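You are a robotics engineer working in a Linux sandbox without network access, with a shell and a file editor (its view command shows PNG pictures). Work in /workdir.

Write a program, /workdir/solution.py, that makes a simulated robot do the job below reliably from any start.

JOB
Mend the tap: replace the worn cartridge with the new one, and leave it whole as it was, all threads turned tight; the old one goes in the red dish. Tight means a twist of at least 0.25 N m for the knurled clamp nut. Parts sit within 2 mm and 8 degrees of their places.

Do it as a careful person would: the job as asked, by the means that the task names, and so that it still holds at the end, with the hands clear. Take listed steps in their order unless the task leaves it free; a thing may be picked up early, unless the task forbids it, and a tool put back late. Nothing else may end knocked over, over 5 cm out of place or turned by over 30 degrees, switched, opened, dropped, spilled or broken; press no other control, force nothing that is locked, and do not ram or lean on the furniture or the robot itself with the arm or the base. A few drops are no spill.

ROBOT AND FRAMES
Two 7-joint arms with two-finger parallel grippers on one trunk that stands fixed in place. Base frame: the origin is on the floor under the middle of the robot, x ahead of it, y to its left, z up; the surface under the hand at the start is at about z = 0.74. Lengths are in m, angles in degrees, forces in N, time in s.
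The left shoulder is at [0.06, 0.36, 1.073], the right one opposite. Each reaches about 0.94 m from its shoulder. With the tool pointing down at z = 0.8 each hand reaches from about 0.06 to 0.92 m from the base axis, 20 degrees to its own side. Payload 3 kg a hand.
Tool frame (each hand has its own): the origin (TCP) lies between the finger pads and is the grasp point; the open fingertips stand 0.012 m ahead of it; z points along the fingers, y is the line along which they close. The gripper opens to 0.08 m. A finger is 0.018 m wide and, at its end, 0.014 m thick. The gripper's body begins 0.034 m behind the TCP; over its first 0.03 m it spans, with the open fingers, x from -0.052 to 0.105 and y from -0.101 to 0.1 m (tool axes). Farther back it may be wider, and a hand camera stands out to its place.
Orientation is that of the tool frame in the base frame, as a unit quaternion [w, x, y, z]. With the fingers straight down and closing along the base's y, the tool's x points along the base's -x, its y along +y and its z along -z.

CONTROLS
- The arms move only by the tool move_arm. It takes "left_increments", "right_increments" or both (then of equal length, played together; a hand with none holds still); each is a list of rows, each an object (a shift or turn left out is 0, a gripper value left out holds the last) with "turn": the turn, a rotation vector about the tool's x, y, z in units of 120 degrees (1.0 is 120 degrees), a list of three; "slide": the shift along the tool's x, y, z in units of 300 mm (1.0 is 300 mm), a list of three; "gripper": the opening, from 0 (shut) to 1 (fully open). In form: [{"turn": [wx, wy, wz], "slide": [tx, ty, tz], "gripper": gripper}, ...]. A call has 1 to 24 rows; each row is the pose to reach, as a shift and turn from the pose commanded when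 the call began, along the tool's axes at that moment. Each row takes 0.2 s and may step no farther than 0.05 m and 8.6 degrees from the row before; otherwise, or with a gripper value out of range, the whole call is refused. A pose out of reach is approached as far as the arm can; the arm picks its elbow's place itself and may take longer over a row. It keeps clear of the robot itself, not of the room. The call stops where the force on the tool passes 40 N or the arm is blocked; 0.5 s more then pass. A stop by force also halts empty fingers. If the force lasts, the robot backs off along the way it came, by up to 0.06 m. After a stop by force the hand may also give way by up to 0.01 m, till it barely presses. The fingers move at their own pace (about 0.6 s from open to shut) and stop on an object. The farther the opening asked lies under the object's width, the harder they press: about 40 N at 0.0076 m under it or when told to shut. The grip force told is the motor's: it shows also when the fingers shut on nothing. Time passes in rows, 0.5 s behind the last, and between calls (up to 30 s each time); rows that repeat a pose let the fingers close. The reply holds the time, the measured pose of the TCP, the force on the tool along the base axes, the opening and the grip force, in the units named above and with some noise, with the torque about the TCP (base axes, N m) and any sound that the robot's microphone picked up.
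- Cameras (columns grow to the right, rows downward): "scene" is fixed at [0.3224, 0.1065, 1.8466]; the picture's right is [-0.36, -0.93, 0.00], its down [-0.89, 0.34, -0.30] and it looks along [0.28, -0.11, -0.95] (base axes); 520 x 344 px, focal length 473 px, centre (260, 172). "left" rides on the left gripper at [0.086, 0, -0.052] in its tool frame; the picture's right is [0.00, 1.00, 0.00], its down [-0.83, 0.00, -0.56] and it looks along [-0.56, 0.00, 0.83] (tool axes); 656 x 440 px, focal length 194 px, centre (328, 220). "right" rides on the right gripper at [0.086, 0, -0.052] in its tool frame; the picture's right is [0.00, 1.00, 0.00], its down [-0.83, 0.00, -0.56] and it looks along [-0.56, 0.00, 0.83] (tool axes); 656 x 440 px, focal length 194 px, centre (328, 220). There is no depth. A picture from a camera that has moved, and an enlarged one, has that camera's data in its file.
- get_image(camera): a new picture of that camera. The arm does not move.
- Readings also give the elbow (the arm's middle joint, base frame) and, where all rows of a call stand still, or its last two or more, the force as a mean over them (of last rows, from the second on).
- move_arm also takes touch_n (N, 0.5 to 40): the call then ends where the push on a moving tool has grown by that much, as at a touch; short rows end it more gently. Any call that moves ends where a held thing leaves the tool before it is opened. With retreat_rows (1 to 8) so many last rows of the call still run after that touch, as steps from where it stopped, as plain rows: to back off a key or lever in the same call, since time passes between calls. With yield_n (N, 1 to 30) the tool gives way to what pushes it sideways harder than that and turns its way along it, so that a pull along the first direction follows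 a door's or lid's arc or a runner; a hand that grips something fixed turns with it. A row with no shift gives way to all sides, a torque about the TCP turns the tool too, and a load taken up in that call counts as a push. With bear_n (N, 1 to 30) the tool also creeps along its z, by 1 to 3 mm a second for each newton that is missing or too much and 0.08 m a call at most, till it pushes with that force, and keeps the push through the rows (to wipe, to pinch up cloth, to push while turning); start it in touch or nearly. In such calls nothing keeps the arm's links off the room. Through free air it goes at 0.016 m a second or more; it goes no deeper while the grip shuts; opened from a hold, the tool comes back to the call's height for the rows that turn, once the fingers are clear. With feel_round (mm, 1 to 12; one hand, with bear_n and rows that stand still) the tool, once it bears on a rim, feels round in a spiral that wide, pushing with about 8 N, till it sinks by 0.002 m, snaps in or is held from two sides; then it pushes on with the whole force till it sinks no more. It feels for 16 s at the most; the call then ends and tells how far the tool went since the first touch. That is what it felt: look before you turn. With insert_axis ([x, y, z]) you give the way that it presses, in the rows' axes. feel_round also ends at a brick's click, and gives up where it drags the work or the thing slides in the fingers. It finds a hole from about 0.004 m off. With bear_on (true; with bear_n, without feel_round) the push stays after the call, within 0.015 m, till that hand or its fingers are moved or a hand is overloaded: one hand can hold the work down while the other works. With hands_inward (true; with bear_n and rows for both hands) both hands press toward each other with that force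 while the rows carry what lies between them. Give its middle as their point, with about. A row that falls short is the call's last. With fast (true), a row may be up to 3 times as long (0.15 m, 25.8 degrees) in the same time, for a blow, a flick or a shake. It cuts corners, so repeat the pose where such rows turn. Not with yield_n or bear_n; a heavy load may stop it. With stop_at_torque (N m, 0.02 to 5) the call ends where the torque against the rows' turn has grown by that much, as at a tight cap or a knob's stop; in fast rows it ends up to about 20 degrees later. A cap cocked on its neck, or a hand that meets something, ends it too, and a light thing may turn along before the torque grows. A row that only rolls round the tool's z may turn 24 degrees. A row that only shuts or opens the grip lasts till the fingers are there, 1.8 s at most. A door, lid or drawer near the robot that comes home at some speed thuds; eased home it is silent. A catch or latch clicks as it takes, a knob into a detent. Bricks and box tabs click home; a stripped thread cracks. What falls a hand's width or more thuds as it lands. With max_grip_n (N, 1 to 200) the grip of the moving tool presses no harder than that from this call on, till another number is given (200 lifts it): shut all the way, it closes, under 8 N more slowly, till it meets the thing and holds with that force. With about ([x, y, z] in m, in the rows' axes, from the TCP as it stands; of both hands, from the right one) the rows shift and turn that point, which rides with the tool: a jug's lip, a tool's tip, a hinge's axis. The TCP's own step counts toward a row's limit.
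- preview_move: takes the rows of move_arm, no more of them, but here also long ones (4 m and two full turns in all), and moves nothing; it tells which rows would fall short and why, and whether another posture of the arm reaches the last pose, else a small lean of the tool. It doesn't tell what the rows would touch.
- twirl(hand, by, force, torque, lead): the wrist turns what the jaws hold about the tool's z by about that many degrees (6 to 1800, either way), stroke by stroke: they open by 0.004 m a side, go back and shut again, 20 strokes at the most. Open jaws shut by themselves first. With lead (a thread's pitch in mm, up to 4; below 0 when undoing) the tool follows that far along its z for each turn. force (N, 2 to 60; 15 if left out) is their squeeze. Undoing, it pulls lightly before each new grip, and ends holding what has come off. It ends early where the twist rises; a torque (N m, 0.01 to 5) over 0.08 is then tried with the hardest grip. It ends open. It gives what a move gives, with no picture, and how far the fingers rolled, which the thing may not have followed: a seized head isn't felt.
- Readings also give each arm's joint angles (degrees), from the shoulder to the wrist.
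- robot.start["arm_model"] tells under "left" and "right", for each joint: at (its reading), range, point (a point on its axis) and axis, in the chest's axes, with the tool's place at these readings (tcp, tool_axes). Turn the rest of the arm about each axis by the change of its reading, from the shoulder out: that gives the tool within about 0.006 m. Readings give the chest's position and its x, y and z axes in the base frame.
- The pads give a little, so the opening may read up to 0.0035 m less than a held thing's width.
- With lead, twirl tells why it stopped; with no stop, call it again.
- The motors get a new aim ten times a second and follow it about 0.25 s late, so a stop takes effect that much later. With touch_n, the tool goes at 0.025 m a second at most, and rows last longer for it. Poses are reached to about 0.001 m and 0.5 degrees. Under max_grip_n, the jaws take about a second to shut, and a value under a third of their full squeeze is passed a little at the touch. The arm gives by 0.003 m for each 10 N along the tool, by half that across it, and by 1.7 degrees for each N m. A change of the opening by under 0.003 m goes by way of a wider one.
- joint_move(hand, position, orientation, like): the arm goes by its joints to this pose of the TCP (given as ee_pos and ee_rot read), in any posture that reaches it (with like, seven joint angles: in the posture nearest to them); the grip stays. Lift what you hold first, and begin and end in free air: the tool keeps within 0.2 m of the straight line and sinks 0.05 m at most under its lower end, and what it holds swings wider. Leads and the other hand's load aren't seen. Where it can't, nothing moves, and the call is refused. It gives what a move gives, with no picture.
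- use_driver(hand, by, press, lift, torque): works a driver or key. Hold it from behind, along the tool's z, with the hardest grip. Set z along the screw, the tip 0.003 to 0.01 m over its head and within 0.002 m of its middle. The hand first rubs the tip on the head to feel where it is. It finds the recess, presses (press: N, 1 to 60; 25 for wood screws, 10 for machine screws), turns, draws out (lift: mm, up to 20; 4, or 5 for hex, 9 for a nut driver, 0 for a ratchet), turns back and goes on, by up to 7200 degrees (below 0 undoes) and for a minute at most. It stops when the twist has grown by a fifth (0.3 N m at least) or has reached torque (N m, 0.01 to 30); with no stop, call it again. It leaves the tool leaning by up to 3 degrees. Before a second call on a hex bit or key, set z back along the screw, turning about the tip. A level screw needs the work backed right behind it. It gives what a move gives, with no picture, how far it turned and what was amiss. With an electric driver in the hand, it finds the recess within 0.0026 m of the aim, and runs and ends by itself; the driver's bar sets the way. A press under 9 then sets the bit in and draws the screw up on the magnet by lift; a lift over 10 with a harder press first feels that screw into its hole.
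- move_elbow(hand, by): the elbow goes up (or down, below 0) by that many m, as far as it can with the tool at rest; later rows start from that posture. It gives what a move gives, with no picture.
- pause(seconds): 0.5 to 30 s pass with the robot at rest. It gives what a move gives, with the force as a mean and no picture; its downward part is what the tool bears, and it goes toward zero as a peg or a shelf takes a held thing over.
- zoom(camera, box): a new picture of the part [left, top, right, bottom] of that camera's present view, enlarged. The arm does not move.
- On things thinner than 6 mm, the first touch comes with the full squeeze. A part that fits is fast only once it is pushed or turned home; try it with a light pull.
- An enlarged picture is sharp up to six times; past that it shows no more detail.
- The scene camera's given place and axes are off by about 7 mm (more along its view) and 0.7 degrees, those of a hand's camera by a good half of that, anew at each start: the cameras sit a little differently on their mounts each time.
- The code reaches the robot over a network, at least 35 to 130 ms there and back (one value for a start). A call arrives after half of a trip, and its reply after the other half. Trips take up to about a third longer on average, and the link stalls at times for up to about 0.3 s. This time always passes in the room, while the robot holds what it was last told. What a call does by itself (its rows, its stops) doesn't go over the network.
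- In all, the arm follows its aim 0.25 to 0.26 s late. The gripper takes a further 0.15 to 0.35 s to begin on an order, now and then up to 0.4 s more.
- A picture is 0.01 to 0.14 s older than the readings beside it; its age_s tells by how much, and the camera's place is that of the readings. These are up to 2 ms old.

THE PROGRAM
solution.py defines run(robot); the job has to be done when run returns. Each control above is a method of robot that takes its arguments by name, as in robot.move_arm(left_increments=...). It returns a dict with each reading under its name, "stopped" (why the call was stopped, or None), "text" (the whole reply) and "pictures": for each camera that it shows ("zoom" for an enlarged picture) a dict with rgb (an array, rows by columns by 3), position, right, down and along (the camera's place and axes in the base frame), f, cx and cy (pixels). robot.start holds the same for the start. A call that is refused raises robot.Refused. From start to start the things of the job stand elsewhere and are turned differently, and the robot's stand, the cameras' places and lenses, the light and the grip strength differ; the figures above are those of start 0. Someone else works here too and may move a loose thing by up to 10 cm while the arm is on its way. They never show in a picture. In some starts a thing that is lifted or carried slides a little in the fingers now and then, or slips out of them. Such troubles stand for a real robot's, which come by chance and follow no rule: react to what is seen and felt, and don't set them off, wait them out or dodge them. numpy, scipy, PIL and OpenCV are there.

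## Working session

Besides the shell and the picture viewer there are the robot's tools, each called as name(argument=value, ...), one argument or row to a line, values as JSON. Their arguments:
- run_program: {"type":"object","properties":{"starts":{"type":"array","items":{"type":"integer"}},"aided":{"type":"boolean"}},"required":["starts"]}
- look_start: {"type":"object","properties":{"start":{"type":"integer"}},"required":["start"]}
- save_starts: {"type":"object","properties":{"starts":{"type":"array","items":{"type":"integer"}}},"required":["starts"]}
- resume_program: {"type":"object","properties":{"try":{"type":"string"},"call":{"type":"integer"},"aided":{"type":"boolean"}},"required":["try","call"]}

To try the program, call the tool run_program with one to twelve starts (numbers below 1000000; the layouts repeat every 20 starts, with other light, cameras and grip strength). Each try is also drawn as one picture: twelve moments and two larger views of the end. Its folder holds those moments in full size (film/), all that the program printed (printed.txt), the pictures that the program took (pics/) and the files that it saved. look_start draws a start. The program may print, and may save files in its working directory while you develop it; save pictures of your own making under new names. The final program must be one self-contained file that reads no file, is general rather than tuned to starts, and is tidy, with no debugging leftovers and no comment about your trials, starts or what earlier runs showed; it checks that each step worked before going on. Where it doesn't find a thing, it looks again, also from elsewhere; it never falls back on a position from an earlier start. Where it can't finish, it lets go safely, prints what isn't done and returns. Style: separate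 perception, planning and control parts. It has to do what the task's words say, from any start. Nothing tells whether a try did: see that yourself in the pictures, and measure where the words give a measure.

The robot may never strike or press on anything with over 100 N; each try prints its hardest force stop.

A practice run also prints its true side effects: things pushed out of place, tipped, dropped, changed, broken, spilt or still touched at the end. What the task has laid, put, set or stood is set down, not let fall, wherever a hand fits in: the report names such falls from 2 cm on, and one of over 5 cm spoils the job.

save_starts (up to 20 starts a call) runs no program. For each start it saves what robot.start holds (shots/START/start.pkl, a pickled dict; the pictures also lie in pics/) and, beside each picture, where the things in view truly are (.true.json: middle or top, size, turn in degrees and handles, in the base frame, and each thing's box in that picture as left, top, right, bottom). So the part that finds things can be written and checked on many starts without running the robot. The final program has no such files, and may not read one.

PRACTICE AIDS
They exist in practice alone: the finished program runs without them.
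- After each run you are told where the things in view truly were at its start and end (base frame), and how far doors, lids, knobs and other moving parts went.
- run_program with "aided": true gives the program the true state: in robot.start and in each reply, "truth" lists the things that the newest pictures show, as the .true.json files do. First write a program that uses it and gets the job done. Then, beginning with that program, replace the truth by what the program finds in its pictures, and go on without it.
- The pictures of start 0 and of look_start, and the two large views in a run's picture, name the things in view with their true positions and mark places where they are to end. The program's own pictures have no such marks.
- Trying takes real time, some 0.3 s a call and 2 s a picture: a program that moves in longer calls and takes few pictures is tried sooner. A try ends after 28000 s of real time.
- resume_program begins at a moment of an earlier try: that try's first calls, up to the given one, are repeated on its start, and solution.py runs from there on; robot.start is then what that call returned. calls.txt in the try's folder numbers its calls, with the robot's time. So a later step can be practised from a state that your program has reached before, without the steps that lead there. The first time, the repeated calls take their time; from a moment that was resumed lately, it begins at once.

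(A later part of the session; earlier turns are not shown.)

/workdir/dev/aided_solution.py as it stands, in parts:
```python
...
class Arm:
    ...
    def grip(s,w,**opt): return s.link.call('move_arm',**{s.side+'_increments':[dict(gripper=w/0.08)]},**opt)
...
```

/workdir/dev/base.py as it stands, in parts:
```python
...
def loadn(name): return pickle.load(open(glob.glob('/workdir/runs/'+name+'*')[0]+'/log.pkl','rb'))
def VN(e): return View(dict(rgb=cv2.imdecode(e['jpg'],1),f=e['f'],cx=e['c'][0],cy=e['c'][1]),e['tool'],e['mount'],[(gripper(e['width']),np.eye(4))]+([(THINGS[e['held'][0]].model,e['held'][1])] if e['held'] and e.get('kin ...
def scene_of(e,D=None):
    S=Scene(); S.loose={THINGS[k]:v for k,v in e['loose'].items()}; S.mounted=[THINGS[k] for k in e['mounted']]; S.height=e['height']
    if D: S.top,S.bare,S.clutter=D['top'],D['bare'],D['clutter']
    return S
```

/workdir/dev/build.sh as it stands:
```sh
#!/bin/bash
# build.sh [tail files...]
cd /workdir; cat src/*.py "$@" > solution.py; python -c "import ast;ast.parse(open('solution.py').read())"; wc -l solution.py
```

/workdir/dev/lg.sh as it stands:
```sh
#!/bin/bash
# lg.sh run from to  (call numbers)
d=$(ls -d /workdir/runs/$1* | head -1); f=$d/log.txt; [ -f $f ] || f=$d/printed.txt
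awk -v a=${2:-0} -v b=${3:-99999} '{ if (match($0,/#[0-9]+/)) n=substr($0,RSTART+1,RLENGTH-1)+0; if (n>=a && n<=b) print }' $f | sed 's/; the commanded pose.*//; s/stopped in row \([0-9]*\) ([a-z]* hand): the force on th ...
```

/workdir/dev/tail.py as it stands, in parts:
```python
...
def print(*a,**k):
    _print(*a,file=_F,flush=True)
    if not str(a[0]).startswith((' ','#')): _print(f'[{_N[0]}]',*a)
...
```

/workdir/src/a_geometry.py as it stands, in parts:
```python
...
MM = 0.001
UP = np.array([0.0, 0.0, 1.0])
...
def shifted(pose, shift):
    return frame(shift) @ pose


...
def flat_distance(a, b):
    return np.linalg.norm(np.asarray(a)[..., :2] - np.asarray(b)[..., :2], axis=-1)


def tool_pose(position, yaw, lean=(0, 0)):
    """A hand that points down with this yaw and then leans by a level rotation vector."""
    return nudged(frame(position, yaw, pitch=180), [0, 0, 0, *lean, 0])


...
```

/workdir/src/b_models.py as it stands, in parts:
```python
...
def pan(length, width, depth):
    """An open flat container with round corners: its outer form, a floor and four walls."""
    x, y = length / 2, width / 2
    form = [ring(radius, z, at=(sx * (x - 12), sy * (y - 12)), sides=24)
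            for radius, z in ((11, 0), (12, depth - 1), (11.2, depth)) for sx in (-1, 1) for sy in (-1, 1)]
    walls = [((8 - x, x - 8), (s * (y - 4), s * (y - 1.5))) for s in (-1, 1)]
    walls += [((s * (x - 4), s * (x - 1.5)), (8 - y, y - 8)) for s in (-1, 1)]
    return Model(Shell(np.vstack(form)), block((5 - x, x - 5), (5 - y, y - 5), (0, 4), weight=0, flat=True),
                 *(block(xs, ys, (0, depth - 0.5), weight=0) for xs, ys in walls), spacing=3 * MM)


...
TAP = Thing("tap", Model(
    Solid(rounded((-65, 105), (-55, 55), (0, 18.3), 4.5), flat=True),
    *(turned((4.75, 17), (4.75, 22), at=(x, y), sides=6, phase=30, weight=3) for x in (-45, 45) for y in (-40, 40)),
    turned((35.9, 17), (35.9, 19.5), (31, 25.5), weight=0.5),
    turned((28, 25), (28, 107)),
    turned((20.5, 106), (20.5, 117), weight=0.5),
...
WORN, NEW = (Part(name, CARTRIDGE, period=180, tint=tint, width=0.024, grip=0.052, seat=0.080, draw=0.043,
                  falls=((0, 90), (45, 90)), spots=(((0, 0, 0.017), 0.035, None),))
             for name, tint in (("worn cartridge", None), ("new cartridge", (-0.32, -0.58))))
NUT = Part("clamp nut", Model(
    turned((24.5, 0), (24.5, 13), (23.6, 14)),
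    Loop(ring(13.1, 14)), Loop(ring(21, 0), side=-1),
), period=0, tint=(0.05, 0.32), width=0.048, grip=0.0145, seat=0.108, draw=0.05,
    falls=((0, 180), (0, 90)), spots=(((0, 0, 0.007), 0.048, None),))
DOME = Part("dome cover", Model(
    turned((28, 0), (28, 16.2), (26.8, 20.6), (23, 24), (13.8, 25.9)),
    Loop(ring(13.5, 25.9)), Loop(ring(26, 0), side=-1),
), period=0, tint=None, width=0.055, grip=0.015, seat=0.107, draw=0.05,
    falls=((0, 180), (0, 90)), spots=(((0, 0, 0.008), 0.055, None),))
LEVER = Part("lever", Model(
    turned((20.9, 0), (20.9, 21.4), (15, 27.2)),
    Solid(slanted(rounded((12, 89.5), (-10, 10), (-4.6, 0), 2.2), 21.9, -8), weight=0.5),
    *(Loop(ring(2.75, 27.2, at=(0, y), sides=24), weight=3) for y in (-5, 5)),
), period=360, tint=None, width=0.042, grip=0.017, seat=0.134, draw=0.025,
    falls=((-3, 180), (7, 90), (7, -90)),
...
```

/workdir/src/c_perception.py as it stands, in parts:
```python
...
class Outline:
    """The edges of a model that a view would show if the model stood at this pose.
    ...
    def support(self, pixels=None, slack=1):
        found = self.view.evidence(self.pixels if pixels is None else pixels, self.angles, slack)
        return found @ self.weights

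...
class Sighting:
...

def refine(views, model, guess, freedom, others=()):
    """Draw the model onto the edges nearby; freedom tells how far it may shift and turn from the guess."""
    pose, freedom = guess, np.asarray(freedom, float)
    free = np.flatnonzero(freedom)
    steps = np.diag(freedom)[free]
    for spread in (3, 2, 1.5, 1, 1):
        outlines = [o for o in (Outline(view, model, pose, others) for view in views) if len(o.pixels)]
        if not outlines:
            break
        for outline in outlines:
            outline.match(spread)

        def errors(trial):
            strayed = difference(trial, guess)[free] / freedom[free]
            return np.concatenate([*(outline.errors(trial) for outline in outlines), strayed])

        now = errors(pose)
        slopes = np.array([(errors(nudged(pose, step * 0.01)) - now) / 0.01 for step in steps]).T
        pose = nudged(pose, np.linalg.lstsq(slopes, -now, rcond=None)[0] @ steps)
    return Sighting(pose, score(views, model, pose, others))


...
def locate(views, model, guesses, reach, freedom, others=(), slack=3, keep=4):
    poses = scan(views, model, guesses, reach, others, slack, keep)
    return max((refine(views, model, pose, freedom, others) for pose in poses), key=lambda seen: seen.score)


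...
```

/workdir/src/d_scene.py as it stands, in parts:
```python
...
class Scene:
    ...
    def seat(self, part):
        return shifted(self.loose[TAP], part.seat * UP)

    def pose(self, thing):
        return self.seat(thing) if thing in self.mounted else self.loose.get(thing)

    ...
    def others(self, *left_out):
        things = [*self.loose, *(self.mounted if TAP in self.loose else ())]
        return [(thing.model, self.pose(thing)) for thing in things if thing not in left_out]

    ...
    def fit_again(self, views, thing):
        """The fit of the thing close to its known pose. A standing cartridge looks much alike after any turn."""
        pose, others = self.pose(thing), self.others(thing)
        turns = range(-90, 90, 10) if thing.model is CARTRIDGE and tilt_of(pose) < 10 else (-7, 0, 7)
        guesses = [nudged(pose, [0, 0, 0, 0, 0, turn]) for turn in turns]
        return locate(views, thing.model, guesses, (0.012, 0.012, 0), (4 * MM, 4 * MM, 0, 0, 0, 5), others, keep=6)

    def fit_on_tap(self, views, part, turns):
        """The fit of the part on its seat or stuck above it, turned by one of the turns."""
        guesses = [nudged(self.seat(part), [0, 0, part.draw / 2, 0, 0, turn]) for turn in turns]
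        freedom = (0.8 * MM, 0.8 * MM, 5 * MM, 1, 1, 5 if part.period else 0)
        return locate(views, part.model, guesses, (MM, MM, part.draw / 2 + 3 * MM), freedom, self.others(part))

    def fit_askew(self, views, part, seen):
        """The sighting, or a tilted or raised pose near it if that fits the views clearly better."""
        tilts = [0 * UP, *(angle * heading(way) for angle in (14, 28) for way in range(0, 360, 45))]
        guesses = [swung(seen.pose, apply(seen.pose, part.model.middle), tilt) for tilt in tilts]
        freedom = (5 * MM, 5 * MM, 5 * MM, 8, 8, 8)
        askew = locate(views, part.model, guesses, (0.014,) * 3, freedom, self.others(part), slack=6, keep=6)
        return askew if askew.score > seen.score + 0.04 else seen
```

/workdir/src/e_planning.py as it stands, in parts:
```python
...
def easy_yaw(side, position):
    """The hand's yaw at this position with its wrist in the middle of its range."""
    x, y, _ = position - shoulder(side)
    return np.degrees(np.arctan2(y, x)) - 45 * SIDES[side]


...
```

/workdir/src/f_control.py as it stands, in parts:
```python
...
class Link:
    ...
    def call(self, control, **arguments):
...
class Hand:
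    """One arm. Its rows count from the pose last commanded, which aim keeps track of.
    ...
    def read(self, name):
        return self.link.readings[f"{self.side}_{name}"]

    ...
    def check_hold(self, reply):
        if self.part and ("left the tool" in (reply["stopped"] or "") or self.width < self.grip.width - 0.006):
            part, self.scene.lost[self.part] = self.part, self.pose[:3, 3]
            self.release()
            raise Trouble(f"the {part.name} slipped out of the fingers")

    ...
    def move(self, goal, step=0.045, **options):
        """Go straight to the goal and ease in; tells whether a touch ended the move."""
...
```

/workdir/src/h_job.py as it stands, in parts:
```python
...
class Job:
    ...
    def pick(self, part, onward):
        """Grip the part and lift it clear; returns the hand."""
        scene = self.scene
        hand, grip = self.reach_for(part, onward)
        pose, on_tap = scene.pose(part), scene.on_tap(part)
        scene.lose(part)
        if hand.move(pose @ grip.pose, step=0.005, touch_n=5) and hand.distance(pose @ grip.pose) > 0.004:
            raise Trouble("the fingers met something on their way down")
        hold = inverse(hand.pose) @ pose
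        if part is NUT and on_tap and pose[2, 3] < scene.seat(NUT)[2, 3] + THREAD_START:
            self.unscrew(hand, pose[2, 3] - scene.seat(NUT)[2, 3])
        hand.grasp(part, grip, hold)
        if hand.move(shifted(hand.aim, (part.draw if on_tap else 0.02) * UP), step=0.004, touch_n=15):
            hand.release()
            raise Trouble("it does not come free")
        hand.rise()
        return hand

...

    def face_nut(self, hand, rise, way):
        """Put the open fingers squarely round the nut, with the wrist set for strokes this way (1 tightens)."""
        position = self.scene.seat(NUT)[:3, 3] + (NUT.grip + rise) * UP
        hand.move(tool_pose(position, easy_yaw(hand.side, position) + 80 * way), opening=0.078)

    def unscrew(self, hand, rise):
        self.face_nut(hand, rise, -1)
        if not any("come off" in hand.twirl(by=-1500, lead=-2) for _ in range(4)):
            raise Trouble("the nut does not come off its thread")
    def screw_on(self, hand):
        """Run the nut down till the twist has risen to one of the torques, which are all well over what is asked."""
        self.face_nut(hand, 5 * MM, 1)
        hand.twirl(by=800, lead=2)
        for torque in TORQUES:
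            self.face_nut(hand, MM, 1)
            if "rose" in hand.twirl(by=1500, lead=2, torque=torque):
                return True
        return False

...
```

```bash
cd /workdir && python - <<'EOF'
def sub(path, old, new):
    s = open(path).read(); assert old in s, (path, old); open(path, 'w').write(s.replace(old, new, 1))
sub('src/b_models.py','((11, 0), (12, depth - 1), (11.2, depth))','((11.5, 0), (12.25, depth - 1.5))')
sub('src/d_scene.py','else (-7, 0, 7)','else range(-6, 7, 2)')
sub('src/h_job.py','''    def face_nut(self, hand, rise, way):
        """Put the open fingers squarely round the nut, with the wrist set for strokes this way (1 tightens)."""
        position = self.scene.seat(NUT)[:3, 3] + (NUT.grip + rise) * UP
        hand.move(tool_pose(position, easy_yaw(hand.side, position) + 80 * way), opening=0.078)

    def unscrew(self, hand, rise):
        self.face_nut(hand, rise, -1)
''','''    def face_nut(self, hand, rise):
        """Put the open fingers squarely round the nut, with the wrist in the middle of its range."""
        position = self.scene.seat(NUT)[:3, 3] + (NUT.grip + rise) * UP
        hand.move(tool_pose(position, easy_yaw(hand.side, position)), opening=hand.grip.opening)

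    @staticmethod
    def unscrew(hand):
''')
sub('src/h_job.py','self.unscrew(hand, pose[2, 3] - scene.seat(NUT)[2, 3])','self.unscrew(hand)')
sub('src/h_job.py','self.face_nut(hand, 5 * MM, 1)','self.face_nut(hand, 5 * MM)')
sub('src/h_job.py','self.face_nut(hand, MM, 1)','self.face_nut(hand, MM)')
EOF
cd dev; cat > t24.py <<'EOF'
from base import *
import collections
R=collections.defaultdict(list)
order=[WORN,NUT,DOME,LEVER]
for run in ['033_start2','033_start9','032_start1']+[f'029_start{i}' for i in (3,5,7,8,10)]:
    D=loadn(run)
    for e in D['log']:
        if e.get('thing')=='tap' and e.get('kind')=='fit_again' and e['score']>0.3:
            v=VN(e); S=scene_of(e); S.loose[TAP]=e['pose']; m=list(S.mounted)
            tests=[(m[-1],True)] if m else []
            if len(m)<4: tests.append((order[len(m)],False))
            for part,there in tests:
                S.mounted=[p for p in m if p is not part]; 
                a=S.fit_on_tap([v],part,range(0,part.period or 1,10)); b=S.fit_askew([v],part,a)
                R[part.name.split()[-1],there].append((a.score,b.score))
for k,v in sorted(R.items()):
    v=np.array(v); print(k,len(v),'plain',np.percentile(v[:,0],[0,50,90,100]).round(2),'askew',np.percentile(v[:,1],[0,50,90,100]).round(2),(v[:,1]>v[:,0]).sum())
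EOF
time python t24.py
```

```text
('cartridge', False) 7 plain [-0.01  0.11  0.11  0.11] askew [0.12 0.18 0.19 0.2 ] 7
('cartridge', True) 14 plain [0.34 0.38 0.42 0.43] askew [0.34 0.38 0.42 0.43] 0
('cover', False) 14 plain [0.14 0.2  0.23 0.23] askew [0.22 0.34 0.37 0.37] 14
('cover', True) 15 plain [0.18 0.39 0.43 0.46] askew [0.18 0.39 0.43 0.46] 0
('lever', False) 15 plain [0.02 0.04 0.05 0.08] askew [0.02 0.17 0.18 0.18] 14
('lever', True) 8 plain [0.36 0.42 0.45 0.45] askew [0.36 0.42 0.45 0.45] 0
('nut', False) 14 plain [0.11 0.13 0.16 0.18] askew [0.13 0.23 0.33 0.33] 11
('nut', True) 14 plain [0.44 0.46 0.5  0.51] askew [0.44 0.46 0.5  0.51] 0
real	1m5.823s
user	1m5.711s
sys	0m0.228s
```

```bash
cd /workdir && python - <<'EOF'
def sub(path, old, new):
    s = open(path).read(); assert old in s, (path, old); open(path, 'w').write(s.replace(old, new, 1))
sub('src/c_perception.py','''def refine(views, model, guess''','''def discounted(views, model, seen, others):
    """The sighting with its score lowered by what the views show of things that the model would hide."""
    shown, length = 0, sum(Outline(view, model, seen.pose, others).length for view in views)
    for view, other in itertools.product(views, others):
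        rest = [entry for entry in others if entry is not other]
        shown += Outline(view, *other, rest).support() - Outline(view, *other, [*rest, (model, seen.pose)]).support()
    return Sighting(seen.pose, seen.score - max(shown, 0) / length)


def refine(views, model, guess''')
sub('src/d_scene.py','''        return locate(views, part.model, guesses, (MM, MM, part.draw / 2 + 3 * MM), freedom, self.others(part))
''','''        others = self.others(part)
        seen = locate(views, part.model, guesses, (MM, MM, part.draw / 2 + 3 * MM), freedom, others)
        return discounted(views, part.model, seen, others)
''')
sub('src/d_scene.py','''        freedom = (5 * MM, 5 * MM, 5 * MM, 8, 8, 8)
        askew = locate(views, part.model, guesses, (0.014,) * 3, freedom, self.others(part), slack=6, keep=6)
''','''        freedom, others = (5 * MM, 5 * MM, 5 * MM, 8, 8, 8), self.others(part)
        askew = locate(views, part.model, guesses, (0.014,) * 3, freedom, others, slack=6, keep=6)
        askew = discounted(views, part.model, askew, others)
''')
EOF
cd dev; time python t24.py
```

```text
('cartridge', False) 7 plain [-0.01  0.1   0.11  0.11] askew [0.09 0.18 0.19 0.19] 7
('cartridge', True) 14 plain [0.34 0.37 0.42 0.43] askew [0.34 0.37 0.42 0.43] 0
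('cover', False) 14 plain [-0.77 -0.48 -0.43 -0.37] askew [0.06 0.17 0.25 0.35] 14
('cover', True) 15 plain [0.04 0.13 0.17 0.18] askew [0.04 0.14 0.18 0.21] 3
('lever', False) 15 plain [-0.36 -0.19 -0.12 -0.08] askew [-0.35 -0.07  0.    0.1 ] 13
('lever', True) 8 plain [0.36 0.41 0.45 0.45] askew [0.36 0.41 0.45 0.45] 0
('nut', False) 14 plain [-0.21 -0.1   0.03  0.05] askew [-0.03  0.16  0.28  0.3 ] 13
('nut', True) 14 plain [0.41 0.43 0.47 0.48] askew [0.41 0.43 0.47 0.48] 0
real	1m19.123s
user	1m19.040s
sys	0m0.200s
```

```bash
cd /workdir && python - <<'EOF'
def sub(path, old, new):
    s = open(path).read(); assert old in s, (path, old); open(path, 'w').write(s.replace(old, new, 1))
sub('src/c_perception.py','seen.score - max(shown, 0) / length)','seen.score - 0.35 * max(shown, 0) / length)')
EOF
cat > dev/probe.py <<'EOF'


# ---- dev: injected drops
_RNG=[None]; _ARM=[None]; _DONE=set(); _STEP=[None]; P_DROP=0.8
_attempt=attempt
def attempt(name,step,count):
    if _RNG[0] is None: _RNG[0]=np.random.default_rng(int(abs(_J[0].link.readings['left_ee_pos'][0]*1e4+_J[0].link.readings['right_ee_pos'][1]*1e7)))
    _ARM[0]=_RNG[0].choice(['lift','rise','mid','mid','mid','over']) if _RNG[0].random()<P_DROP and name.startswith(('take','put','fit')) else None
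    return _attempt(name,step,count)
def _drop(h):
    print(f'INJECT drop {h.part.name} {_ARM[0]} at {h.pose[:3,3]}'); _ARM[0]=None
    h.link.call('move_arm',**{f'{h.side}_increments':[{'gripper':min(1,(h.grip.width+0.012)/0.08)}]*4})
    h.check_hold({'stopped':'left the tool'})
_go=Hand.go_over
def _g(self,goal):
    far=flat_distance(goal[:3,3],self.aim[:3,3])>0.03
    if self.part and _ARM[0]=='lift': _drop(self)
    if self.part and _ARM[0]=='mid' and far:
        _go(self,shifted(self.aim,(goal[:3,3]-self.aim[:3,3])*[1,1,0]*_RNG[0].uniform(.15,.85))); _drop(self)
    _go(self,goal)
    if self.part and (_ARM[0]=='rise' or _ARM[0]=='over' and far): _drop(self)
Hand.go_over=_g
EOF
dev/build.sh dev/tail.py dev/probe.py
```

```text
1735 solution.py
```

run_program(
  starts=[3,4,5,6],
  aided=true,
)

```text
start 3: the program ran to its end; ended at 1776 s after 642 calls; force stops 0; side effects: mixer nut on the floor; picture: runs/034_start3/film.png
truly, at the start (base frame, m): mixer tap middle [0.604, -0.035, 0.798], turned -130.0 degrees; new cartridge middle [0.566, 0.241, 0.78], turned 132.0 degrees; chrome dome cover middle [0.622, -0.014, 0.859], turned -130.0 degrees; tap lever middle [0.6, -0.041, 0.892], turned -130.0 degrees; mixer scrap top [0.542, -0.284, 0.744], turned -114.0 degrees; red dish middle [0.542, -0.284, 0.751], turned -114.0 degrees; grey parts tray middle [0.578, 0.251, 0.746], turned -65.0 degrees
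truly, at the end (base frame, m): mixer tap middle [0.604, -0.035, 0.798], turned -129.0 degrees; new cartridge middle [0.566, 0.241, 0.78], turned 132.0 degrees; chrome dome cover middle [0.67, -0.179, 0.752], turned -65.0 degrees; tap lever middle [0.535, -0.462, 0.758], turned -140.0 degrees; worn cartridge middle [0.622, -0.014, 0.857], turned -131.0 degrees; mixer scrap top [0.542, -0.284, 0.744], turned -114.0 degrees
truly, parts that move: baby oil bottle flip lid turns from 0 (shut) to 150 (open) degrees: -0 at the start, -0 to -0 on the way, -0 at the end
[62] INJECT drop lever over at [ 0.5592 -0.439   0.9647]
[64] Trying to take the lever off: the lever slipped out of the fingers.
[99] INJECT drop dome cover mid at [ 0.6445 -0.0933  0.9656]
[101] Trying to take the dome cover off: the dome cover slipped out of the fingers.
[151] INJECT drop clamp nut mid at [ 0.601  -0.0028  0.9645]
[153] Trying to take the clamp nut off: the clamp nut slipped out of the fingers.
[378] Trying to take the clamp nut off: the clamp nut is not found.
[592] Trying to take the clamp nut off: the clamp nut is not found.
[612] Trying to take the clamp nut off: the nut does not come off its thread.
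[640] Trying to take the clamp nut off: no hand can get hold of the clamp nut.
[640] Trying to take the clamp nut off: no hand can get hold of the clamp nut.
[640] Trying to take the clamp nut off: no hand can get hold of the clamp nut.
[642] Not done: take the clamp nut off; put the worn cartridge in the red dish; fit the new cartridge; fit the clamp nut; fit the dome cover; fit the lever; see that the worn cartridge is still in the dish; clear the hands.

start 4: the program ran to its end; ended at 702 s after 266 calls; force stops 6, the hardest at 42 N; side effects: mixer worn was dropped, not set down; picture: runs/034_start4/film.png
truly, at the start (base frame, m): mixer tap middle [0.574, -0.135, 0.798], turned -108.0 degrees; new cartridge middle [0.649, 0.149, 0.78], turned 89.0 degrees; chrome dome cover middle [0.583, -0.108, 0.859], turned -108.0 degrees; tap lever middle [0.572, -0.141, 0.892], turned -108.0 degrees; mixer scrap top [0.617, -0.324, 0.744], turned -98.0 degrees; grey parts tray middle [0.624, 0.135, 0.746], turned -122.0 degrees; red dish middle [0.617, -0.324, 0.751], turned -98.0 degrees
truly, at the end (base frame, m): mixer tap middle [0.574, -0.134, 0.798], turned -107.0 degrees; new cartridge middle [0.552, -0.008, 0.758], turned 88.0 degrees; chrome dome cover middle [0.681, -0.482, 0.752], turned -141.0 degrees; knurled clamp nut middle [0.71, -0.201, 0.747], turned -179.0 degrees; tap lever middle [0.554, -0.492, 0.758], turned -140.0 degrees; worn cartridge middle [0.619, -0.325, 0.78], turned -131.0 degrees; mixer scrap top [0.617, -0.324, 0.744], turned -98.0 degrees
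[59] INJECT drop lever lift at [ 0.5818 -0.1076  0.9147]
[61] Trying to take the lever off: the lever slipped out of the fingers.
[92] INJECT drop dome cover lift at [ 0.5835 -0.1092  0.9118]
[94] Trying to take the dome cover off: the dome cover slipped out of the fingers.
[129] Trying to take the clamp nut off: the clamp nut slipped out of the fingers.
[152] INJECT drop clamp nut mid at [ 0.6868 -0.1835  0.9635]
[154] Trying to take the clamp nut off: the clamp nut slipped out of the fingers.
[196] INJECT drop worn cartridge over at [ 0.6173 -0.3255  0.9649]
[198] Trying to put the worn cartridge in the red dish: the worn cartridge slipped out of the fingers.
[221] INJECT drop new cartridge mid at [ 0.5911 -0.0685  0.9636]
[223] Trying to fit the new cartridge: the new cartridge slipped out of the fingers.
[247] Trying to fit the new cartridge: the right arm did not get to its goal.
[251] Trying to fit the new cartridge: the right arm did not get to its goal.
[254] Trying to fit the new cartridge: the right arm did not get to its goal.
[257] Trying to fit the new cartridge: the right arm did not get to its goal.
[260] Trying to fit the new cartridge: the right arm did not get to its goal.
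[263] Trying to fit the new cartridge: the right arm did not get to its goal.
[266] Not done: fit the new cartridge; fit the clamp nut; fit the dome cover; fit the lever; see that the worn cartridge is still in the dish; clear the hands.

start 5: the program ran to its end; ended at 898 s after 327 calls; force stops 1, the hardest at 40 N; side effects: mixer scrap was pushed out of place; mixer worn was dropped, not set down; picture: runs/034_start5/film.png
truly, at the start (base frame, m): mixer tap middle [0.464, -0.036, 0.798], turned -42.0 degrees; new cartridge middle [0.47, 0.427, 0.777], turned -142.0 degrees; chrome dome cover middle [0.443, -0.017, 0.859], turned -42.0 degrees; tap lever middle [0.469, -0.04, 0.892], turned -42.0 degrees; mixer scrap top [0.484, -0.218, 0.744], turned -94.0 degrees; grey parts tray middle [0.502, 0.237, 0.746], turned -65.0 degrees; red dish middle [0.484, -0.218, 0.751], turned -94.0 degrees
truly, at the end (base frame, m): mixer tap middle [0.465, -0.034, 0.798], turned -30.0 degrees; new cartridge middle [0.47, 0.427, 0.777], turned -142.0 degrees; chrome dome cover middle [0.61, -0.319, 0.752], turned -60.0 degrees; knurled clamp nut middle [0.58, 0.04, 0.747], turned 60.0 degrees; tap lever middle [0.483, -0.361, 0.758], turned 3.0 degrees; worn cartridge middle [0.462, -0.119, 0.757], turned -115.0 degrees; mixer scrap top [0.415, -0.281, 0.744], turned -49.0 degrees
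[81] INJECT drop lever mid at [ 0.45   -0.2982  0.965 ]
[83] Trying to take the lever off: the lever slipped out of the fingers.
[137] INJECT drop clamp nut rise at [ 0.4419 -0.0182  0.9646]
[139] Trying to take the clamp nut off: the clamp nut slipped out of the fingers.
[175] Trying to put the worn cartridge in the red dish: the tap is not where it was.
[187] INJECT drop worn cartridge over at [ 0.4832 -0.2167  0.9649]
[189] Trying to put the worn cartridge in the red dish: the worn cartridge slipped out of the fingers.
[218] Trying to put the worn cartridge in the red dish: the fingers met something on their way down.
[246] Trying to put the worn cartridge in the red dish: the fingers met something on their way down.
[268] Trying to put the worn cartridge in the red dish: the fingers met something on their way down.
[296] Trying to put the worn cartridge in the red dish: the fingers met something on their way down.
[324] Trying to put the worn cartridge in the red dish: the fingers met something on their way down.
[327] Not done: put the worn cartridge in the red dish; fit the new cartridge; fit the clamp nut; fit the dome cover; fit the lever; see that the worn cartridge is still in the dish; clear the hands.

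start 6: the program ran to its end; ended at 2421 s after 866 calls; force stops 0; side effects: mixer lever on the floor; picture: runs/034_start6/film.png
truly, at the start (base frame, m): mixer tap middle [0.606, -0.14, 0.798], turned -90.0 degrees; new cartridge middle [0.727, 0.149, 0.78], turned 143.0 degrees; chrome dome cover middle [0.606, -0.112, 0.859], turned -90.0 degrees; tap lever middle [0.606, -0.146, 0.892], turned -90.0 degrees; mixer scrap top [0.729, -0.359, 0.744], turned -97.0 degrees; grey parts tray middle [0.659, 0.109, 0.746], turned -107.0 degrees
truly, at the end (base frame, m): mixer tap middle [0.606, -0.14, 0.798], turned -90.0 degrees; new cartridge middle [0.727, 0.149, 0.78], turned 143.0 degrees; chrome dome cover middle [0.606, -0.112, 0.859], turned -90.0 degrees; tap lever middle [0.704, -0.106, 0.013], turned 44.0 degrees; worn cartridge middle [0.606, -0.112, 0.856], turned -90.0 degrees; mixer scrap top [0.729, -0.359, 0.744], turned -97.0 degrees
[80] INJECT drop lever mid at [ 0.6041 -0.2154  0.9654]
[82] Trying to take the lever off: the lever slipped out of the fingers.
[217] Trying to take the lever off: the lever is not found.
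[350] Trying to take the lever off: the lever is not found.
[473] Trying to take the lever off: the lever is not found.
[600] Trying to take the lever off: the lever is not found.
[733] Trying to take the lever off: the lever is not found.
[865] Trying to take the lever off: the lever is not found.
[866] Not done: take the lever off; take the dome cover off; take the clamp nut off; put the worn cartridge in the red dish; fit the new cartridge; fit the clamp nut; fit the dome cover; fit the lever; see that the worn cartridge is still in the dish; clear the hands.
```

```bash
cd /workdir && dev/lg.sh 034_start4 118 150 200 | grep -v ">>"; echo; dev/lg.sh 034_start4 219 256 260
```

```text
 #118 t=231 r set_fingers [] p=[0.6808, -0.4816, 0.7543] F=[-0.4, -0.5, -0.5] Tz=0.02 w=0.0802 g=0.0 
 #120 fit_again1 dome cover s=0.49 p=[ 0.6808 -0.4818 0.7392] yaw=-140.0 err [-0.2 0.2 0.2] tyaw -141.0
#120 t=234 pick ['clamp nut'] []
 #122 fit_again1 tap s=0.45 p=[ 0.5826 -0.1085 0.7392] yaw=-108.2 err [ 0.1 -0.2 -0.3] tyaw -108.0
 #124 t=243 r play ['touch_n'] p=[0.5828, -0.1073, 0.8614] F=[0.3, -0.1, 0.0] Tz=0.03 w=0.0802 g=0.1 
 #125 t=312 r twirl ['hand', 'force', 'by', 'lead'] p=[0.5819, -0.1079, 0.8671] F=[0.8, -0.4, 0.1] Tz=-0.03 w=0.0737 g=0.0 -900.0 [-20.7, 33.0, 47.7, 118.9, -36.9, 43.9, -201.3]
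 #126 t=345 r twirl ['hand', 'force', 'by', 'lead'] p=[0.5825, -0.1074, 0.875] F=[-0.3, -0.3, 0.0] Tz=-0.04 w=0.0485 g=18.7 it has come off its thread and is still held -360.0 [-21.5, 32.4, 48.9, 118.
 #127 t=347 r set_fingers [] p=[0.5824, -0.1074, 0.8749] F=[-0.5, -0.1, -0.2] Tz=0.01 w=0.0483 g=31.5 
 #128 t=349 r play ['touch_n'] p=[0.5817, -0.1071, 0.8945] F=[-0.4, 1.3, 0.7] Tz=-0.01 w=0.0387 g=0.0 stopped in row 7 (right hand): the held thing left the tool
 #129 t=350 r set_fingers [] p=[0.5819, -0.1072, 0.8945] F=[0.0, -0.3, -1.4] Tz=-0.02 w=0.0778 g=0.0 
Trying to take the clamp nut off: the clamp nut slipped out of the fingers.
#129 t=350 pick ['clamp nut'] []
 #133 t=361 r joint_move ['hand', 'position', 'orientation', 'like'] p=[0.5075, -0.0819, 1.0287] F=[0.1, -0.1, -0.4] Tz=-0.02 w=0.0778 g=0.1 [4.6, -1.1, 27.1, 126.4, 0.6, 54.4, -39.5]
 #136 t=367 r joint_move ['hand', 'position', 'orientation', 'like'] p=[0.5811, -0.028, 1.0291] F=[0.1, 0.3, 0.1] Tz=0.03 w=0.0778 g=0.0 [31.1, 14.3, 1.5, 106.0, -0.3, 60.1, -148.1]
 #140 t=377 r joint_move ['hand', 'position', 'orientation', 'like'] p=[0.6332, -0.047, 1.0298] F=[-1.0, 0.1, 0.0] Tz=0.02 w=0.0778 g=0.0 [28.8, 20.2, -0.1, 97.3, -0.2, 62.5, 68.1]
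 #141 fit_on_tap3 clamp nut s=0.48 p=[ 0.5822 -0.1082 0.8543] yaw=-108.2 tilt=0.2 gap [-0.3 0.3 7. ] err [ 0.2 -0.1 0.3] tyaw 72.0
 #141 fit_askew3 clamp nut s=0.48 p=[ 0.5822 -0.1082 0.8543] yaw=-108.2 tilt=0.2 err [ 0.2 -0.1 0.3] tyaw 72.0
 #143 fit_again1 clamp nut s=0.50 p=[ 0.5821 -0.1084 0.8543] yaw=-108.1 tilt=0.2 err [ 0.1 -0.4 0.3] tyaw 72.0
 #145 t=390 r play ['touch_n'] p=[0.5816, -0.1083, 0.8684] F=[0.3, 1.5, 0.2] Tz=-0.02 w=0.0778 g=0.1 
 #146 t=423 r twirl ['hand', 'force', 'by', 'lead'] p=[0.5821, -0.107, 0.876] F=[0.0, -0.3, -0.4] Tz=0.01 w=0.0485 g=19.0 it has come off its thread and is still held -361.0 [-18.0, 30.1, 44.9, 119.4,
 #147 t=424 r set_fingers [] p=[0.5816, -0.1066, 0.8768] F=[0.8, -0.4, -0.2] Tz=0.04 w=0.0482 g=31.3 
 #148 t=428 r play ['touch_n'] p=[0.5825, -0.1068, 0.9265] F=[-0.3, -0.3, -0.1] Tz=0.01 w=0.0482 g=30.8 
#149 t=430 park [] ['right']
INJECT drop clamp nut mid at [ 0.6868 -0.1835 0.9635]

 #219 t=586 l play ['touch_n'] p=[0.6487, 0.1479, 0.8147] F=[0.6, -0.1, 0.1] Tz=0.02 w=0.0239 g=28.4 
#220 t=589 seat [] ['left']
INJECT drop new cartridge mid at [ 0.5911 -0.0685 0.9636]
 #223 t=594 l set_fingers [] p=[0.5911, -0.0684, 0.9638] F=[1.1, -0.4, -0.3] Tz=0.03 w=0.0536 g=0.1 
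Trying to fit the new cartridge: the new cartridge slipped out of the fingers.
#223 t=594 fit ['new cartridge'] []
#223 t=594 pick ['new cartridge'] []
 #231 fit_on_tap3 new cartridge s=0.02 p=[ 0.5819 -0.1086 0.8176] yaw=-106.7 tilt=0.5 gap [ 0. -0.3 -1.6] err [ 29.6 -100.6 95.9] tyaw 88.0 ttilt 90
 #231 fit_askew3 new cartridge s=0.09 p=[ 0.5915 -0.1008 0.8187] yaw=-109.5 tilt=14.0 err [ 32.5 -98.1 95.9] tyaw 88.0 ttilt 90
 #234 fit_around1 new cartridge s=0.35 p=[ 0.5888 -0.0088 0.7567] yaw=-91.9 tilt=90.0 err [ 0.6 0.4 -1.3] tyaw 88.0 ttilt 90
 #241 t=643 r joint_move ['hand', 'position', 'orientation', 'like'] p=[0.6303, 0.0595, 1.0291] F=[-0.9, -0.6, -0.8] Tz=-0.02 w=0.0536 g=0.1 [36.7, 30.9, -0.4, 80.8, 0.2, 68.3, 67.7]
 #242 fit_around3 new cartridge s=0.30 p=[ 0.5885 -0.0086 0.7567] yaw=-91.2 tilt=90.0 err [ 0.3 0.2 -1.3] tyaw 88.0 ttilt 90
 #242 fit_askew3 new cartridge s=0.30 p=[ 0.5885 -0.0086 0.7567] yaw=-91.2 tilt=90.0 err [ 0.3 0.2 -1.3] tyaw 88.0 ttilt 90
 #245 t=662 r joint_move ['hand', 'position', 'orientation', 'like'] p=[0.5719, -0.0082, 0.9639] F=[-0.5, -0.6, -0.2] Tz=-0.01 w=0.0536 g=0.0 [32.5, 19.0, 2.2, 109.4, -0.9, 51.6, -143.9]
 #246 fit_again1 new cartridge s=0.45 p=[ 0.5881 -0.0088 0.7567] yaw=-92.5 tilt=90.0 err [-0.1 0.8 -1.3] tyaw 88.0 ttilt 90
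 #247 t=665 r play [] p=[0.5758, -0.0116, 0.818] F=[0.1, -1.4, 0.9] Tz=0.03 w=0.0648 g=0.0 stopped in row 7 (right hand): the force on the tool passed its limit at 41 N (the readings are from after the 
Trying to fit the new cartridge: the right arm did not get to its goal.
#247 t=665 fit ['new cartridge'] []
#247 t=665 pick ['new cartridge'] []
 #250 fit_again1 new cartridge s=0.46 p=[ 0.5886 -0.0087 0.7567] yaw=-92.4 tilt=90.0 err [ 0.3 0.8 -1.3] tyaw 88.0 ttilt 90
 #251 t=671 r play [] p=[0.5688, -0.0055, 0.8221] F=[-0.4, 0.3, -0.7] Tz=0.02 w=0.0648 g=0.0 stopped in row 6 (right hand): the force on the tool passed its limit at 40 N (the readings are from after the 
Trying to fit the new cartridge: the right arm did not get to its goal.
#251 t=671 fit ['new cartridge'] []
#251 t=671 pick ['new cartridge'] []
 #253 fit_again1 new cartridge s=0.45 p=[ 0.588 -0.0091 0.7567] yaw=-92.6 tilt=90.0 err [-0.2 0.6 -1.3] tyaw 88.0 ttilt 90
 #254 t=676 r play [] p=[0.5705, -0.0095, 0.822] F=[-1.7, 0.0, 1.0] Tz=-0.07 w=0.0648 g=0.1 stopped in row 6 (right hand): the force on the tool passed its limit at 40 N (the readings are from after the 
Trying to fit the new cartridge: the right arm did not get to its goal.
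#254 t=676 fit ['new cartridge'] []
#254 t=676 pick ['new cartridge'] []
 #256 fit_again1 new cartridge s=0.45 p=[ 0.5885 -0.0083 0.7567] yaw=-91.7 tilt=90.0 err [ 0.3 0.8 -1.3] tyaw 88.0 ttilt 90
```

```bash
cd /workdir && dev/lg.sh 034_start5 130 250 190 | grep -v ">>\|joint_move"
```

```text
 #130 fit_again1 tap s=0.46 p=[ 0.4431 -0.017 0.7394] yaw=-41.5 err [-0.6 1.1 -0.1] tyaw -42.0
 #132 t=263 r play ['touch_n'] p=[0.4421, -0.0172, 0.8631] F=[-0.4, 0.4, 0.1] Tz=0.0 w=0.0802 g=0.1 
 #133 t=332 r twirl ['hand', 'force', 'by', 'lead'] p=[0.4431, -0.0178, 0.8683] F=[-0.3, 0.1, -0.1] Tz=0.03 w=0.0713 g=0.1 -900.0 [-19.6, 28.6, 59.7, 132.0, -40.6, 40.6, -203.8]
 #134 t=366 r twirl ['hand', 'force', 'by', 'lead'] p=[0.4428, -0.0171, 0.8751] F=[0.2, -0.1, -0.8] Tz=-0.02 w=0.0472 g=17.5 it has come off its thread and is still held -360.0 [-22.7, 29.9,
 #135 t=366 r set_fingers [] p=[0.4428, -0.0171, 0.875] F=[-0.9, -0.3, -1.1] Tz=0.02 w=0.0469 g=35.8 
 #136 t=370 r play ['touch_n'] p=[0.4434, -0.0169, 0.9251] F=[-0.3, -0.9, -1.0] Tz=0.03 w=0.0469 g=34.8 
INJECT drop clamp nut rise at [ 0.4419 -0.0182 0.9646]
 #139 t=374 r set_fingers [] p=[0.4419, -0.0182, 0.9646] F=[-1.3, 0.3, -0.3] Tz=0.01 w=0.0777 g=0.2 
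Trying to take the clamp nut off: the clamp nut slipped out of the fingers.
#139 t=374 pick ['clamp nut'] []
 #148 fit_on_tap3 clamp nut s=0.46 p=[ 0.4428 -0.0172 0.8544] yaw=-41.5 tilt=0.1 gap [-0.3 -0.2 7. ] err [-0.2 -0.2 0.4] tyaw 139.0
 #148 fit_askew3 clamp nut s=0.46 p=[ 0.4428 -0.0172 0.8544] yaw=-41.5 tilt=0.1 err [-0.2 -0.2 0.4] tyaw 139.0
 #150 fit_again1 clamp nut s=0.52 p=[ 0.4428 -0.017 0.8544] yaw=-46.8 tilt=0.1 err [-0.2 0. 0.4] tyaw 139.0
 #153 t=413 r play ['touch_n'] p=[0.4435, -0.0171, 0.868] F=[-1.3, 0.1, -0.4] Tz=-0.04 w=0.0777 g=0.1 
 #154 t=448 r twirl ['hand', 'force', 'by', 'lead'] p=[0.4433, -0.0206, 0.8785] F=[0.0, 0.0, -0.8] Tz=0.01 w=0.0482 g=21.0 it has come off its thread and is still held -361.0 [-13.5, 21.1, 5
 #155 t=449 r set_fingers [] p=[0.4433, -0.0206, 0.8783] F=[0.3, 0.2, -0.4] Tz=0.01 w=0.0479 g=35.0 
 #156 t=453 r play ['touch_n'] p=[0.4432, -0.0199, 0.9288] F=[-1.2, 0.1, -0.2] Tz=0.01 w=0.0479 g=34.8 
#157 t=454 park [] ['right']
 #161 fit_held1 clamp nut s=0.49 p=[0.5811 0.0395 0.759 ] yaw=39.8 tilt=0.2 change [0. 0.2 3.9] [-0.2 -0. -0. ] hold [-0.1 0.2 17.6] err [-0.9 -0.5 0. ] tyaw 60.0
 #162 t=466 r play ['touch_n'] p=[0.5798, 0.0399, 0.7665] F=[-1.1, -0.1, -0.5] Tz=0.03 w=0.0479 g=35.5 
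 #163 t=468 r play ['touch_n'] p=[0.5799, 0.0401, 0.7573] F=[-0.1, 1.0, -0.3] Tz=0.0 w=0.0479 g=34.8 TOUCH7
 #164 t=469 r set_fingers [] p=[0.5799, 0.0402, 0.7573] F=[0.0, -0.4, -0.1] Tz=0.01 w=0.078 g=0.0 
 #166 fit_again1 clamp nut s=0.52 p=[0.5797 0.0402 0.7394] yaw=38.6 err [-0.3 0.2 -0.6] tyaw 60.0
#166 t=472 discard [] []
#166 t=472 pick ['worn cartridge'] []
 #168 fit_again1 tap s=0.18 p=[ 0.4407 -0.0194 0.7394] yaw=-35.0 err [-2.1 -0.9 -0.1] tyaw -30.0
 #175 fit_again3 tap s=0.18 p=[ 0.4412 -0.0197 0.7394] yaw=-34.8 err [-1.6 -1.1 -0.1] tyaw -30.0
Trying to put the worn cartridge in the red dish: the tap is not where it was.
#175 t=491 discard [] []
 #178 fit_around1 tap s=0.03 p=[0.5449 0.1786 0.7434] yaw=-155.0 err [ 55.4 201.1 3.9] tyaw -30.0
 #179 fit_around1 tap s=0.47 p=[ 0.4412 -0.0197 0.7394] yaw=-29.5 err [-0.2 1. -0.1] tyaw -30.0
#179 t=499 pick ['worn cartridge'] []
 #181 fit_again1 tap s=0.49 p=[ 0.4409 -0.02 0.7394] yaw=-29.7 err [-0.7 0.6 -0.1] tyaw -30.0
 #183 t=512 r play ['touch_n'] p=[0.4407, -0.0203, 0.8709] F=[1.4, 0.8, 0.2] Tz=-0.01 w=0.054 g=0.1 
 #184 t=513 r set_fingers [] p=[0.4411, -0.0197, 0.8722] F=[0.6, -0.6, 2.3] Tz=-0.05 w=0.0237 g=32.1 
 #185 t=516 r play ['touch_n'] p=[0.4419, -0.0191, 0.915] F=[0.9, -0.1, 0.0] Tz=-0.02 w=0.0237 g=32.8 
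INJECT drop worn cartridge over at [ 0.4832 -0.2167 0.9649]
 #188 t=523 r _drop [] p=[0.4832, -0.2167, 0.965] F=[0.2, 0.0, 0.1] Tz=0.01 w=0.0355 g=0.1 thud 
 #189 t=524 r set_fingers [] p=[0.4832, -0.2167, 0.965] F=[0.0, 0.1, -0.2] Tz=0.03 w=0.0536 g=0.0 
Trying to put the worn cartridge in the red dish: the worn cartridge slipped out of the fingers.
#189 t=524 discard [] []
 #192 fit_around1 worn cartridge s=0.17 p=[ 0.3418 -0.2102 0.7569] yaw=48.5 tilt=90.0 err [ -93. -115.2 -0.1] tyaw -115.0 ttilt 90
 #193 fit_around1 worn cartridge s=0.11 p=[ 0.4864 -0.2126 0.7609] yaw=-48.9 tilt=90.0 err [ -2.9 -117.4 3.9] tyaw -115.0 ttilt 90
 #194 fit_around1 worn cartridge s=0.31 p=[ 0.4941 -0.1354 0.7569] yaw=-116.8 tilt=90.0 err [-0.2 -0.1 -0.1] tyaw -115.0 ttilt 90
 #201 fit_around3 worn cartridge s=0.19 p=[ 0.4932 -0.1374 0.7569] yaw=-118.8 tilt=90.0 err [-0.5 -0.9 -0.1] tyaw -115.0 ttilt 90
 #201 fit_askew3 worn cartridge s=0.28 p=[ 0.4947 -0.1344 0.7568] yaw=-116.3 tilt=88.9 err [0.2 0.6 0.6] tyaw -115.0 ttilt 90
#201 t=551 pick ['worn cartridge'] []
 #204 fit_again1 worn cartridge s=0.36 p=[ 0.4953 -0.1344 0.7568] yaw=-115.3 tilt=88.9 err [ 0.5 -0. 0.6] tyaw -115.0 ttilt 90
 #206 fit_again1 worn cartridge s=0.26 p=[ 0.4948 -0.1342 0.7568] yaw=-115.7 tilt=88.9 err [0.2 0.5 0.6] tyaw -115.0 ttilt 90
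 #214 fit_again3 worn cartridge s=0.25 p=[ 0.4946 -0.1339 0.7568] yaw=-115.1 tilt=88.9 err [-0.3 0.4 0.6] tyaw -115.0 ttilt 90
 #218 t=602 r play ['touch_n'] p=[0.4807, -0.1278, 0.791] F=[-0.6, 0.1, 1.2] Tz=0.08 w=0.0647 g=0.0 TOUCH4
Trying to put the worn cartridge in the red dish: the fingers met something on their way down.
#218 t=602 discard [] []
 #222 fit_around1 worn cartridge s=0.14 p=[ 0.3974 -0.2757 0.7569] yaw=-144.5 tilt=90.0 err [ -85.7 -127.2 -0.1] tyaw -115.0 ttilt 90
 #223 fit_around1 worn cartridge s=0.32 p=[ 0.4944 -0.1337 0.7569] yaw=-115.3 tilt=90.0 err [-0.3 0.8 -0.1] tyaw -115.0 ttilt 90
 #229 fit_around3 worn cartridge s=0.22 p=[ 0.4934 -0.1362 0.7569] yaw=-117.7 tilt=90.0 err [-0.7 -0.3 -0.1] tyaw -115.0 ttilt 90
 #229 fit_askew3 worn cartridge s=0.31 p=[ 0.4944 -0.1345 0.7561] yaw=-115.6 tilt=88.6 err [-0.3 0.2 -0. ] tyaw -115.0 ttilt 90
#229 t=627 pick ['worn cartridge'] []
 #232 fit_again1 worn cartridge s=0.37 p=[ 0.4946 -0.1339 0.7561] yaw=-114.9 tilt=88.6 err [-0.3 0.4 -0. ] tyaw -115.0 ttilt 90
 #234 fit_again1 worn cartridge s=0.28 p=[ 0.4936 -0.1335 0.7561] yaw=-115.2 tilt=88.6 err [-1.1 1. -0. ] tyaw -115.0 ttilt 90
 #242 fit_again3 worn cartridge s=0.30 p=[ 0.4949 -0.1337 0.7561] yaw=-114.9 tilt=88.6 err [ 0.1 0.6 -0. ] tyaw -115.0 ttilt 90
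 #246 t=678 r play ['touch_n'] p=[0.4785, -0.1262, 0.7914] F=[-3.8, -3.9, 6.2] Tz=0.05 w=0.0647 g=0.2 TOUCH3
Trying to put the worn cartridge in the red dish: the fingers met something on their way down.
#246 t=678 discard [] []
 #250 fit_around1 worn cartridge s=0.14 p=[ 0.3946 -0.2784 0.7569] yaw=-144.4 tilt=90.0 err [ -88.5 -129.9 -0.1] tyaw -115.0 ttilt 90
```

```bash
cd /workdir && for f in runs/*/log.txt runs/0[12]*/printed.txt; do if grep -q "left the tool" $f; then echo == $f; grep -B4 "left the tool" $f | grep -v ">>" | cut -c1-210 | sed 's/  */ /g' | tail -5; fi; done 2>/dev/null | head -70
```

```text
== runs/034_start4/log.txt
 #125 t=312 r twirl ['hand', 'force', 'by', 'lead'] p=[0.5819, -0.1079, 0.8671] F=[0.8, -0.4, 0.1] Tz=-0.03 w=0.0737 g=0.0 -900.0 [-20.7, 33.0, 47.7, 118.9, -36.9, 43.9, -201.3]
 #126 t=345 r twirl ['hand', 'force', 'by', 'lead'] p=[0.5825, -0.1074, 0.875] F=[-0.3, -0.3, 0.0] Tz=-0.04 w=0.0485 g=18.7 it has come off its thread and is still held -360.0 [-21.5, 32.4, 48.9, 118.9, -
 #127 t=347 r set_fingers [] p=[0.5824, -0.1074, 0.8749] F=[-0.5, -0.1, -0.2] Tz=0.01 w=0.0483 g=31.5 
 #128 t=349 r play ['touch_n'] p=[0.5817, -0.1071, 0.8945] F=[-0.4, 1.3, 0.7] Tz=-0.01 w=0.0387 g=0.0 stopped in row 7 (right hand): the held thing left the tool; the commanded pose is now the measured on
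== runs/026_start8/printed.txt
down old #85 t=207.8 p=[ 0.5752 -0.3404 0.7972] yaw=59.7 z=[ 0.1 -0.1] F=[0.2, 0.5, -0.4] T=[0.04, 0.02, 0.02] w=0.0235 g=26.7 q=[-22 26 22 -41]
 put old (array([ 0.575, -0.34 , 0.744]), -132.0, 0)
shut new #96 t=222.7 p=[0.7411 0.0059 0.7925] yaw=69.5 z=[0. 0.2] F=[0.8, 0.6, 1.0] T=[0.01, 0.0, -0.01] w=0.0241 g=27.0 q=[ 13 66 26 -30]
 heard thud call 98 t 226.8
 stopped stopped in row 7 (right hand): the held thing left the tool; the commanded pose is now the measured one call 98
== runs/029_start8/printed.txt
 #82 fit_again tap s=0.49 p=[ 0.615 -0.1271 0.7404] yaw=-132.2 tilt=0.0 err [-0.1 -0.1 0.9] tyaw -132.0 ttilt 0 (0.4s)
 #84 t=125 play ['touch_n'] p=[0.615, -0.1261, 0.8628] F=[0.1, 0.4, 0.3] Tz=0.01 w=0.0799 g=0.1 
 #85 fit_again dome cover s=0.27 p=[ 0.6157 -0.1264 0.8474] yaw=-132.2 tilt=0.0 err [0.7 0.6 1.3] tyaw -132.0 ttilt 0 (0.3s)
 #86 t=126 set_fingers [] p=[0.6152, -0.1263, 0.8629] F=[0.9, -0.8, 0.4] Tz=0.0 w=0.055 g=24.6 
 #87 t=129 play ['touch_n'] p=[0.6142, -0.1271, 0.8942] F=[0.4, 1.0, -0.6] Tz=0.0 w=0.0459 g=0.0 stopped in row 10 (right hand): the held thing left the tool; the commanded pose is now the measured one 
```

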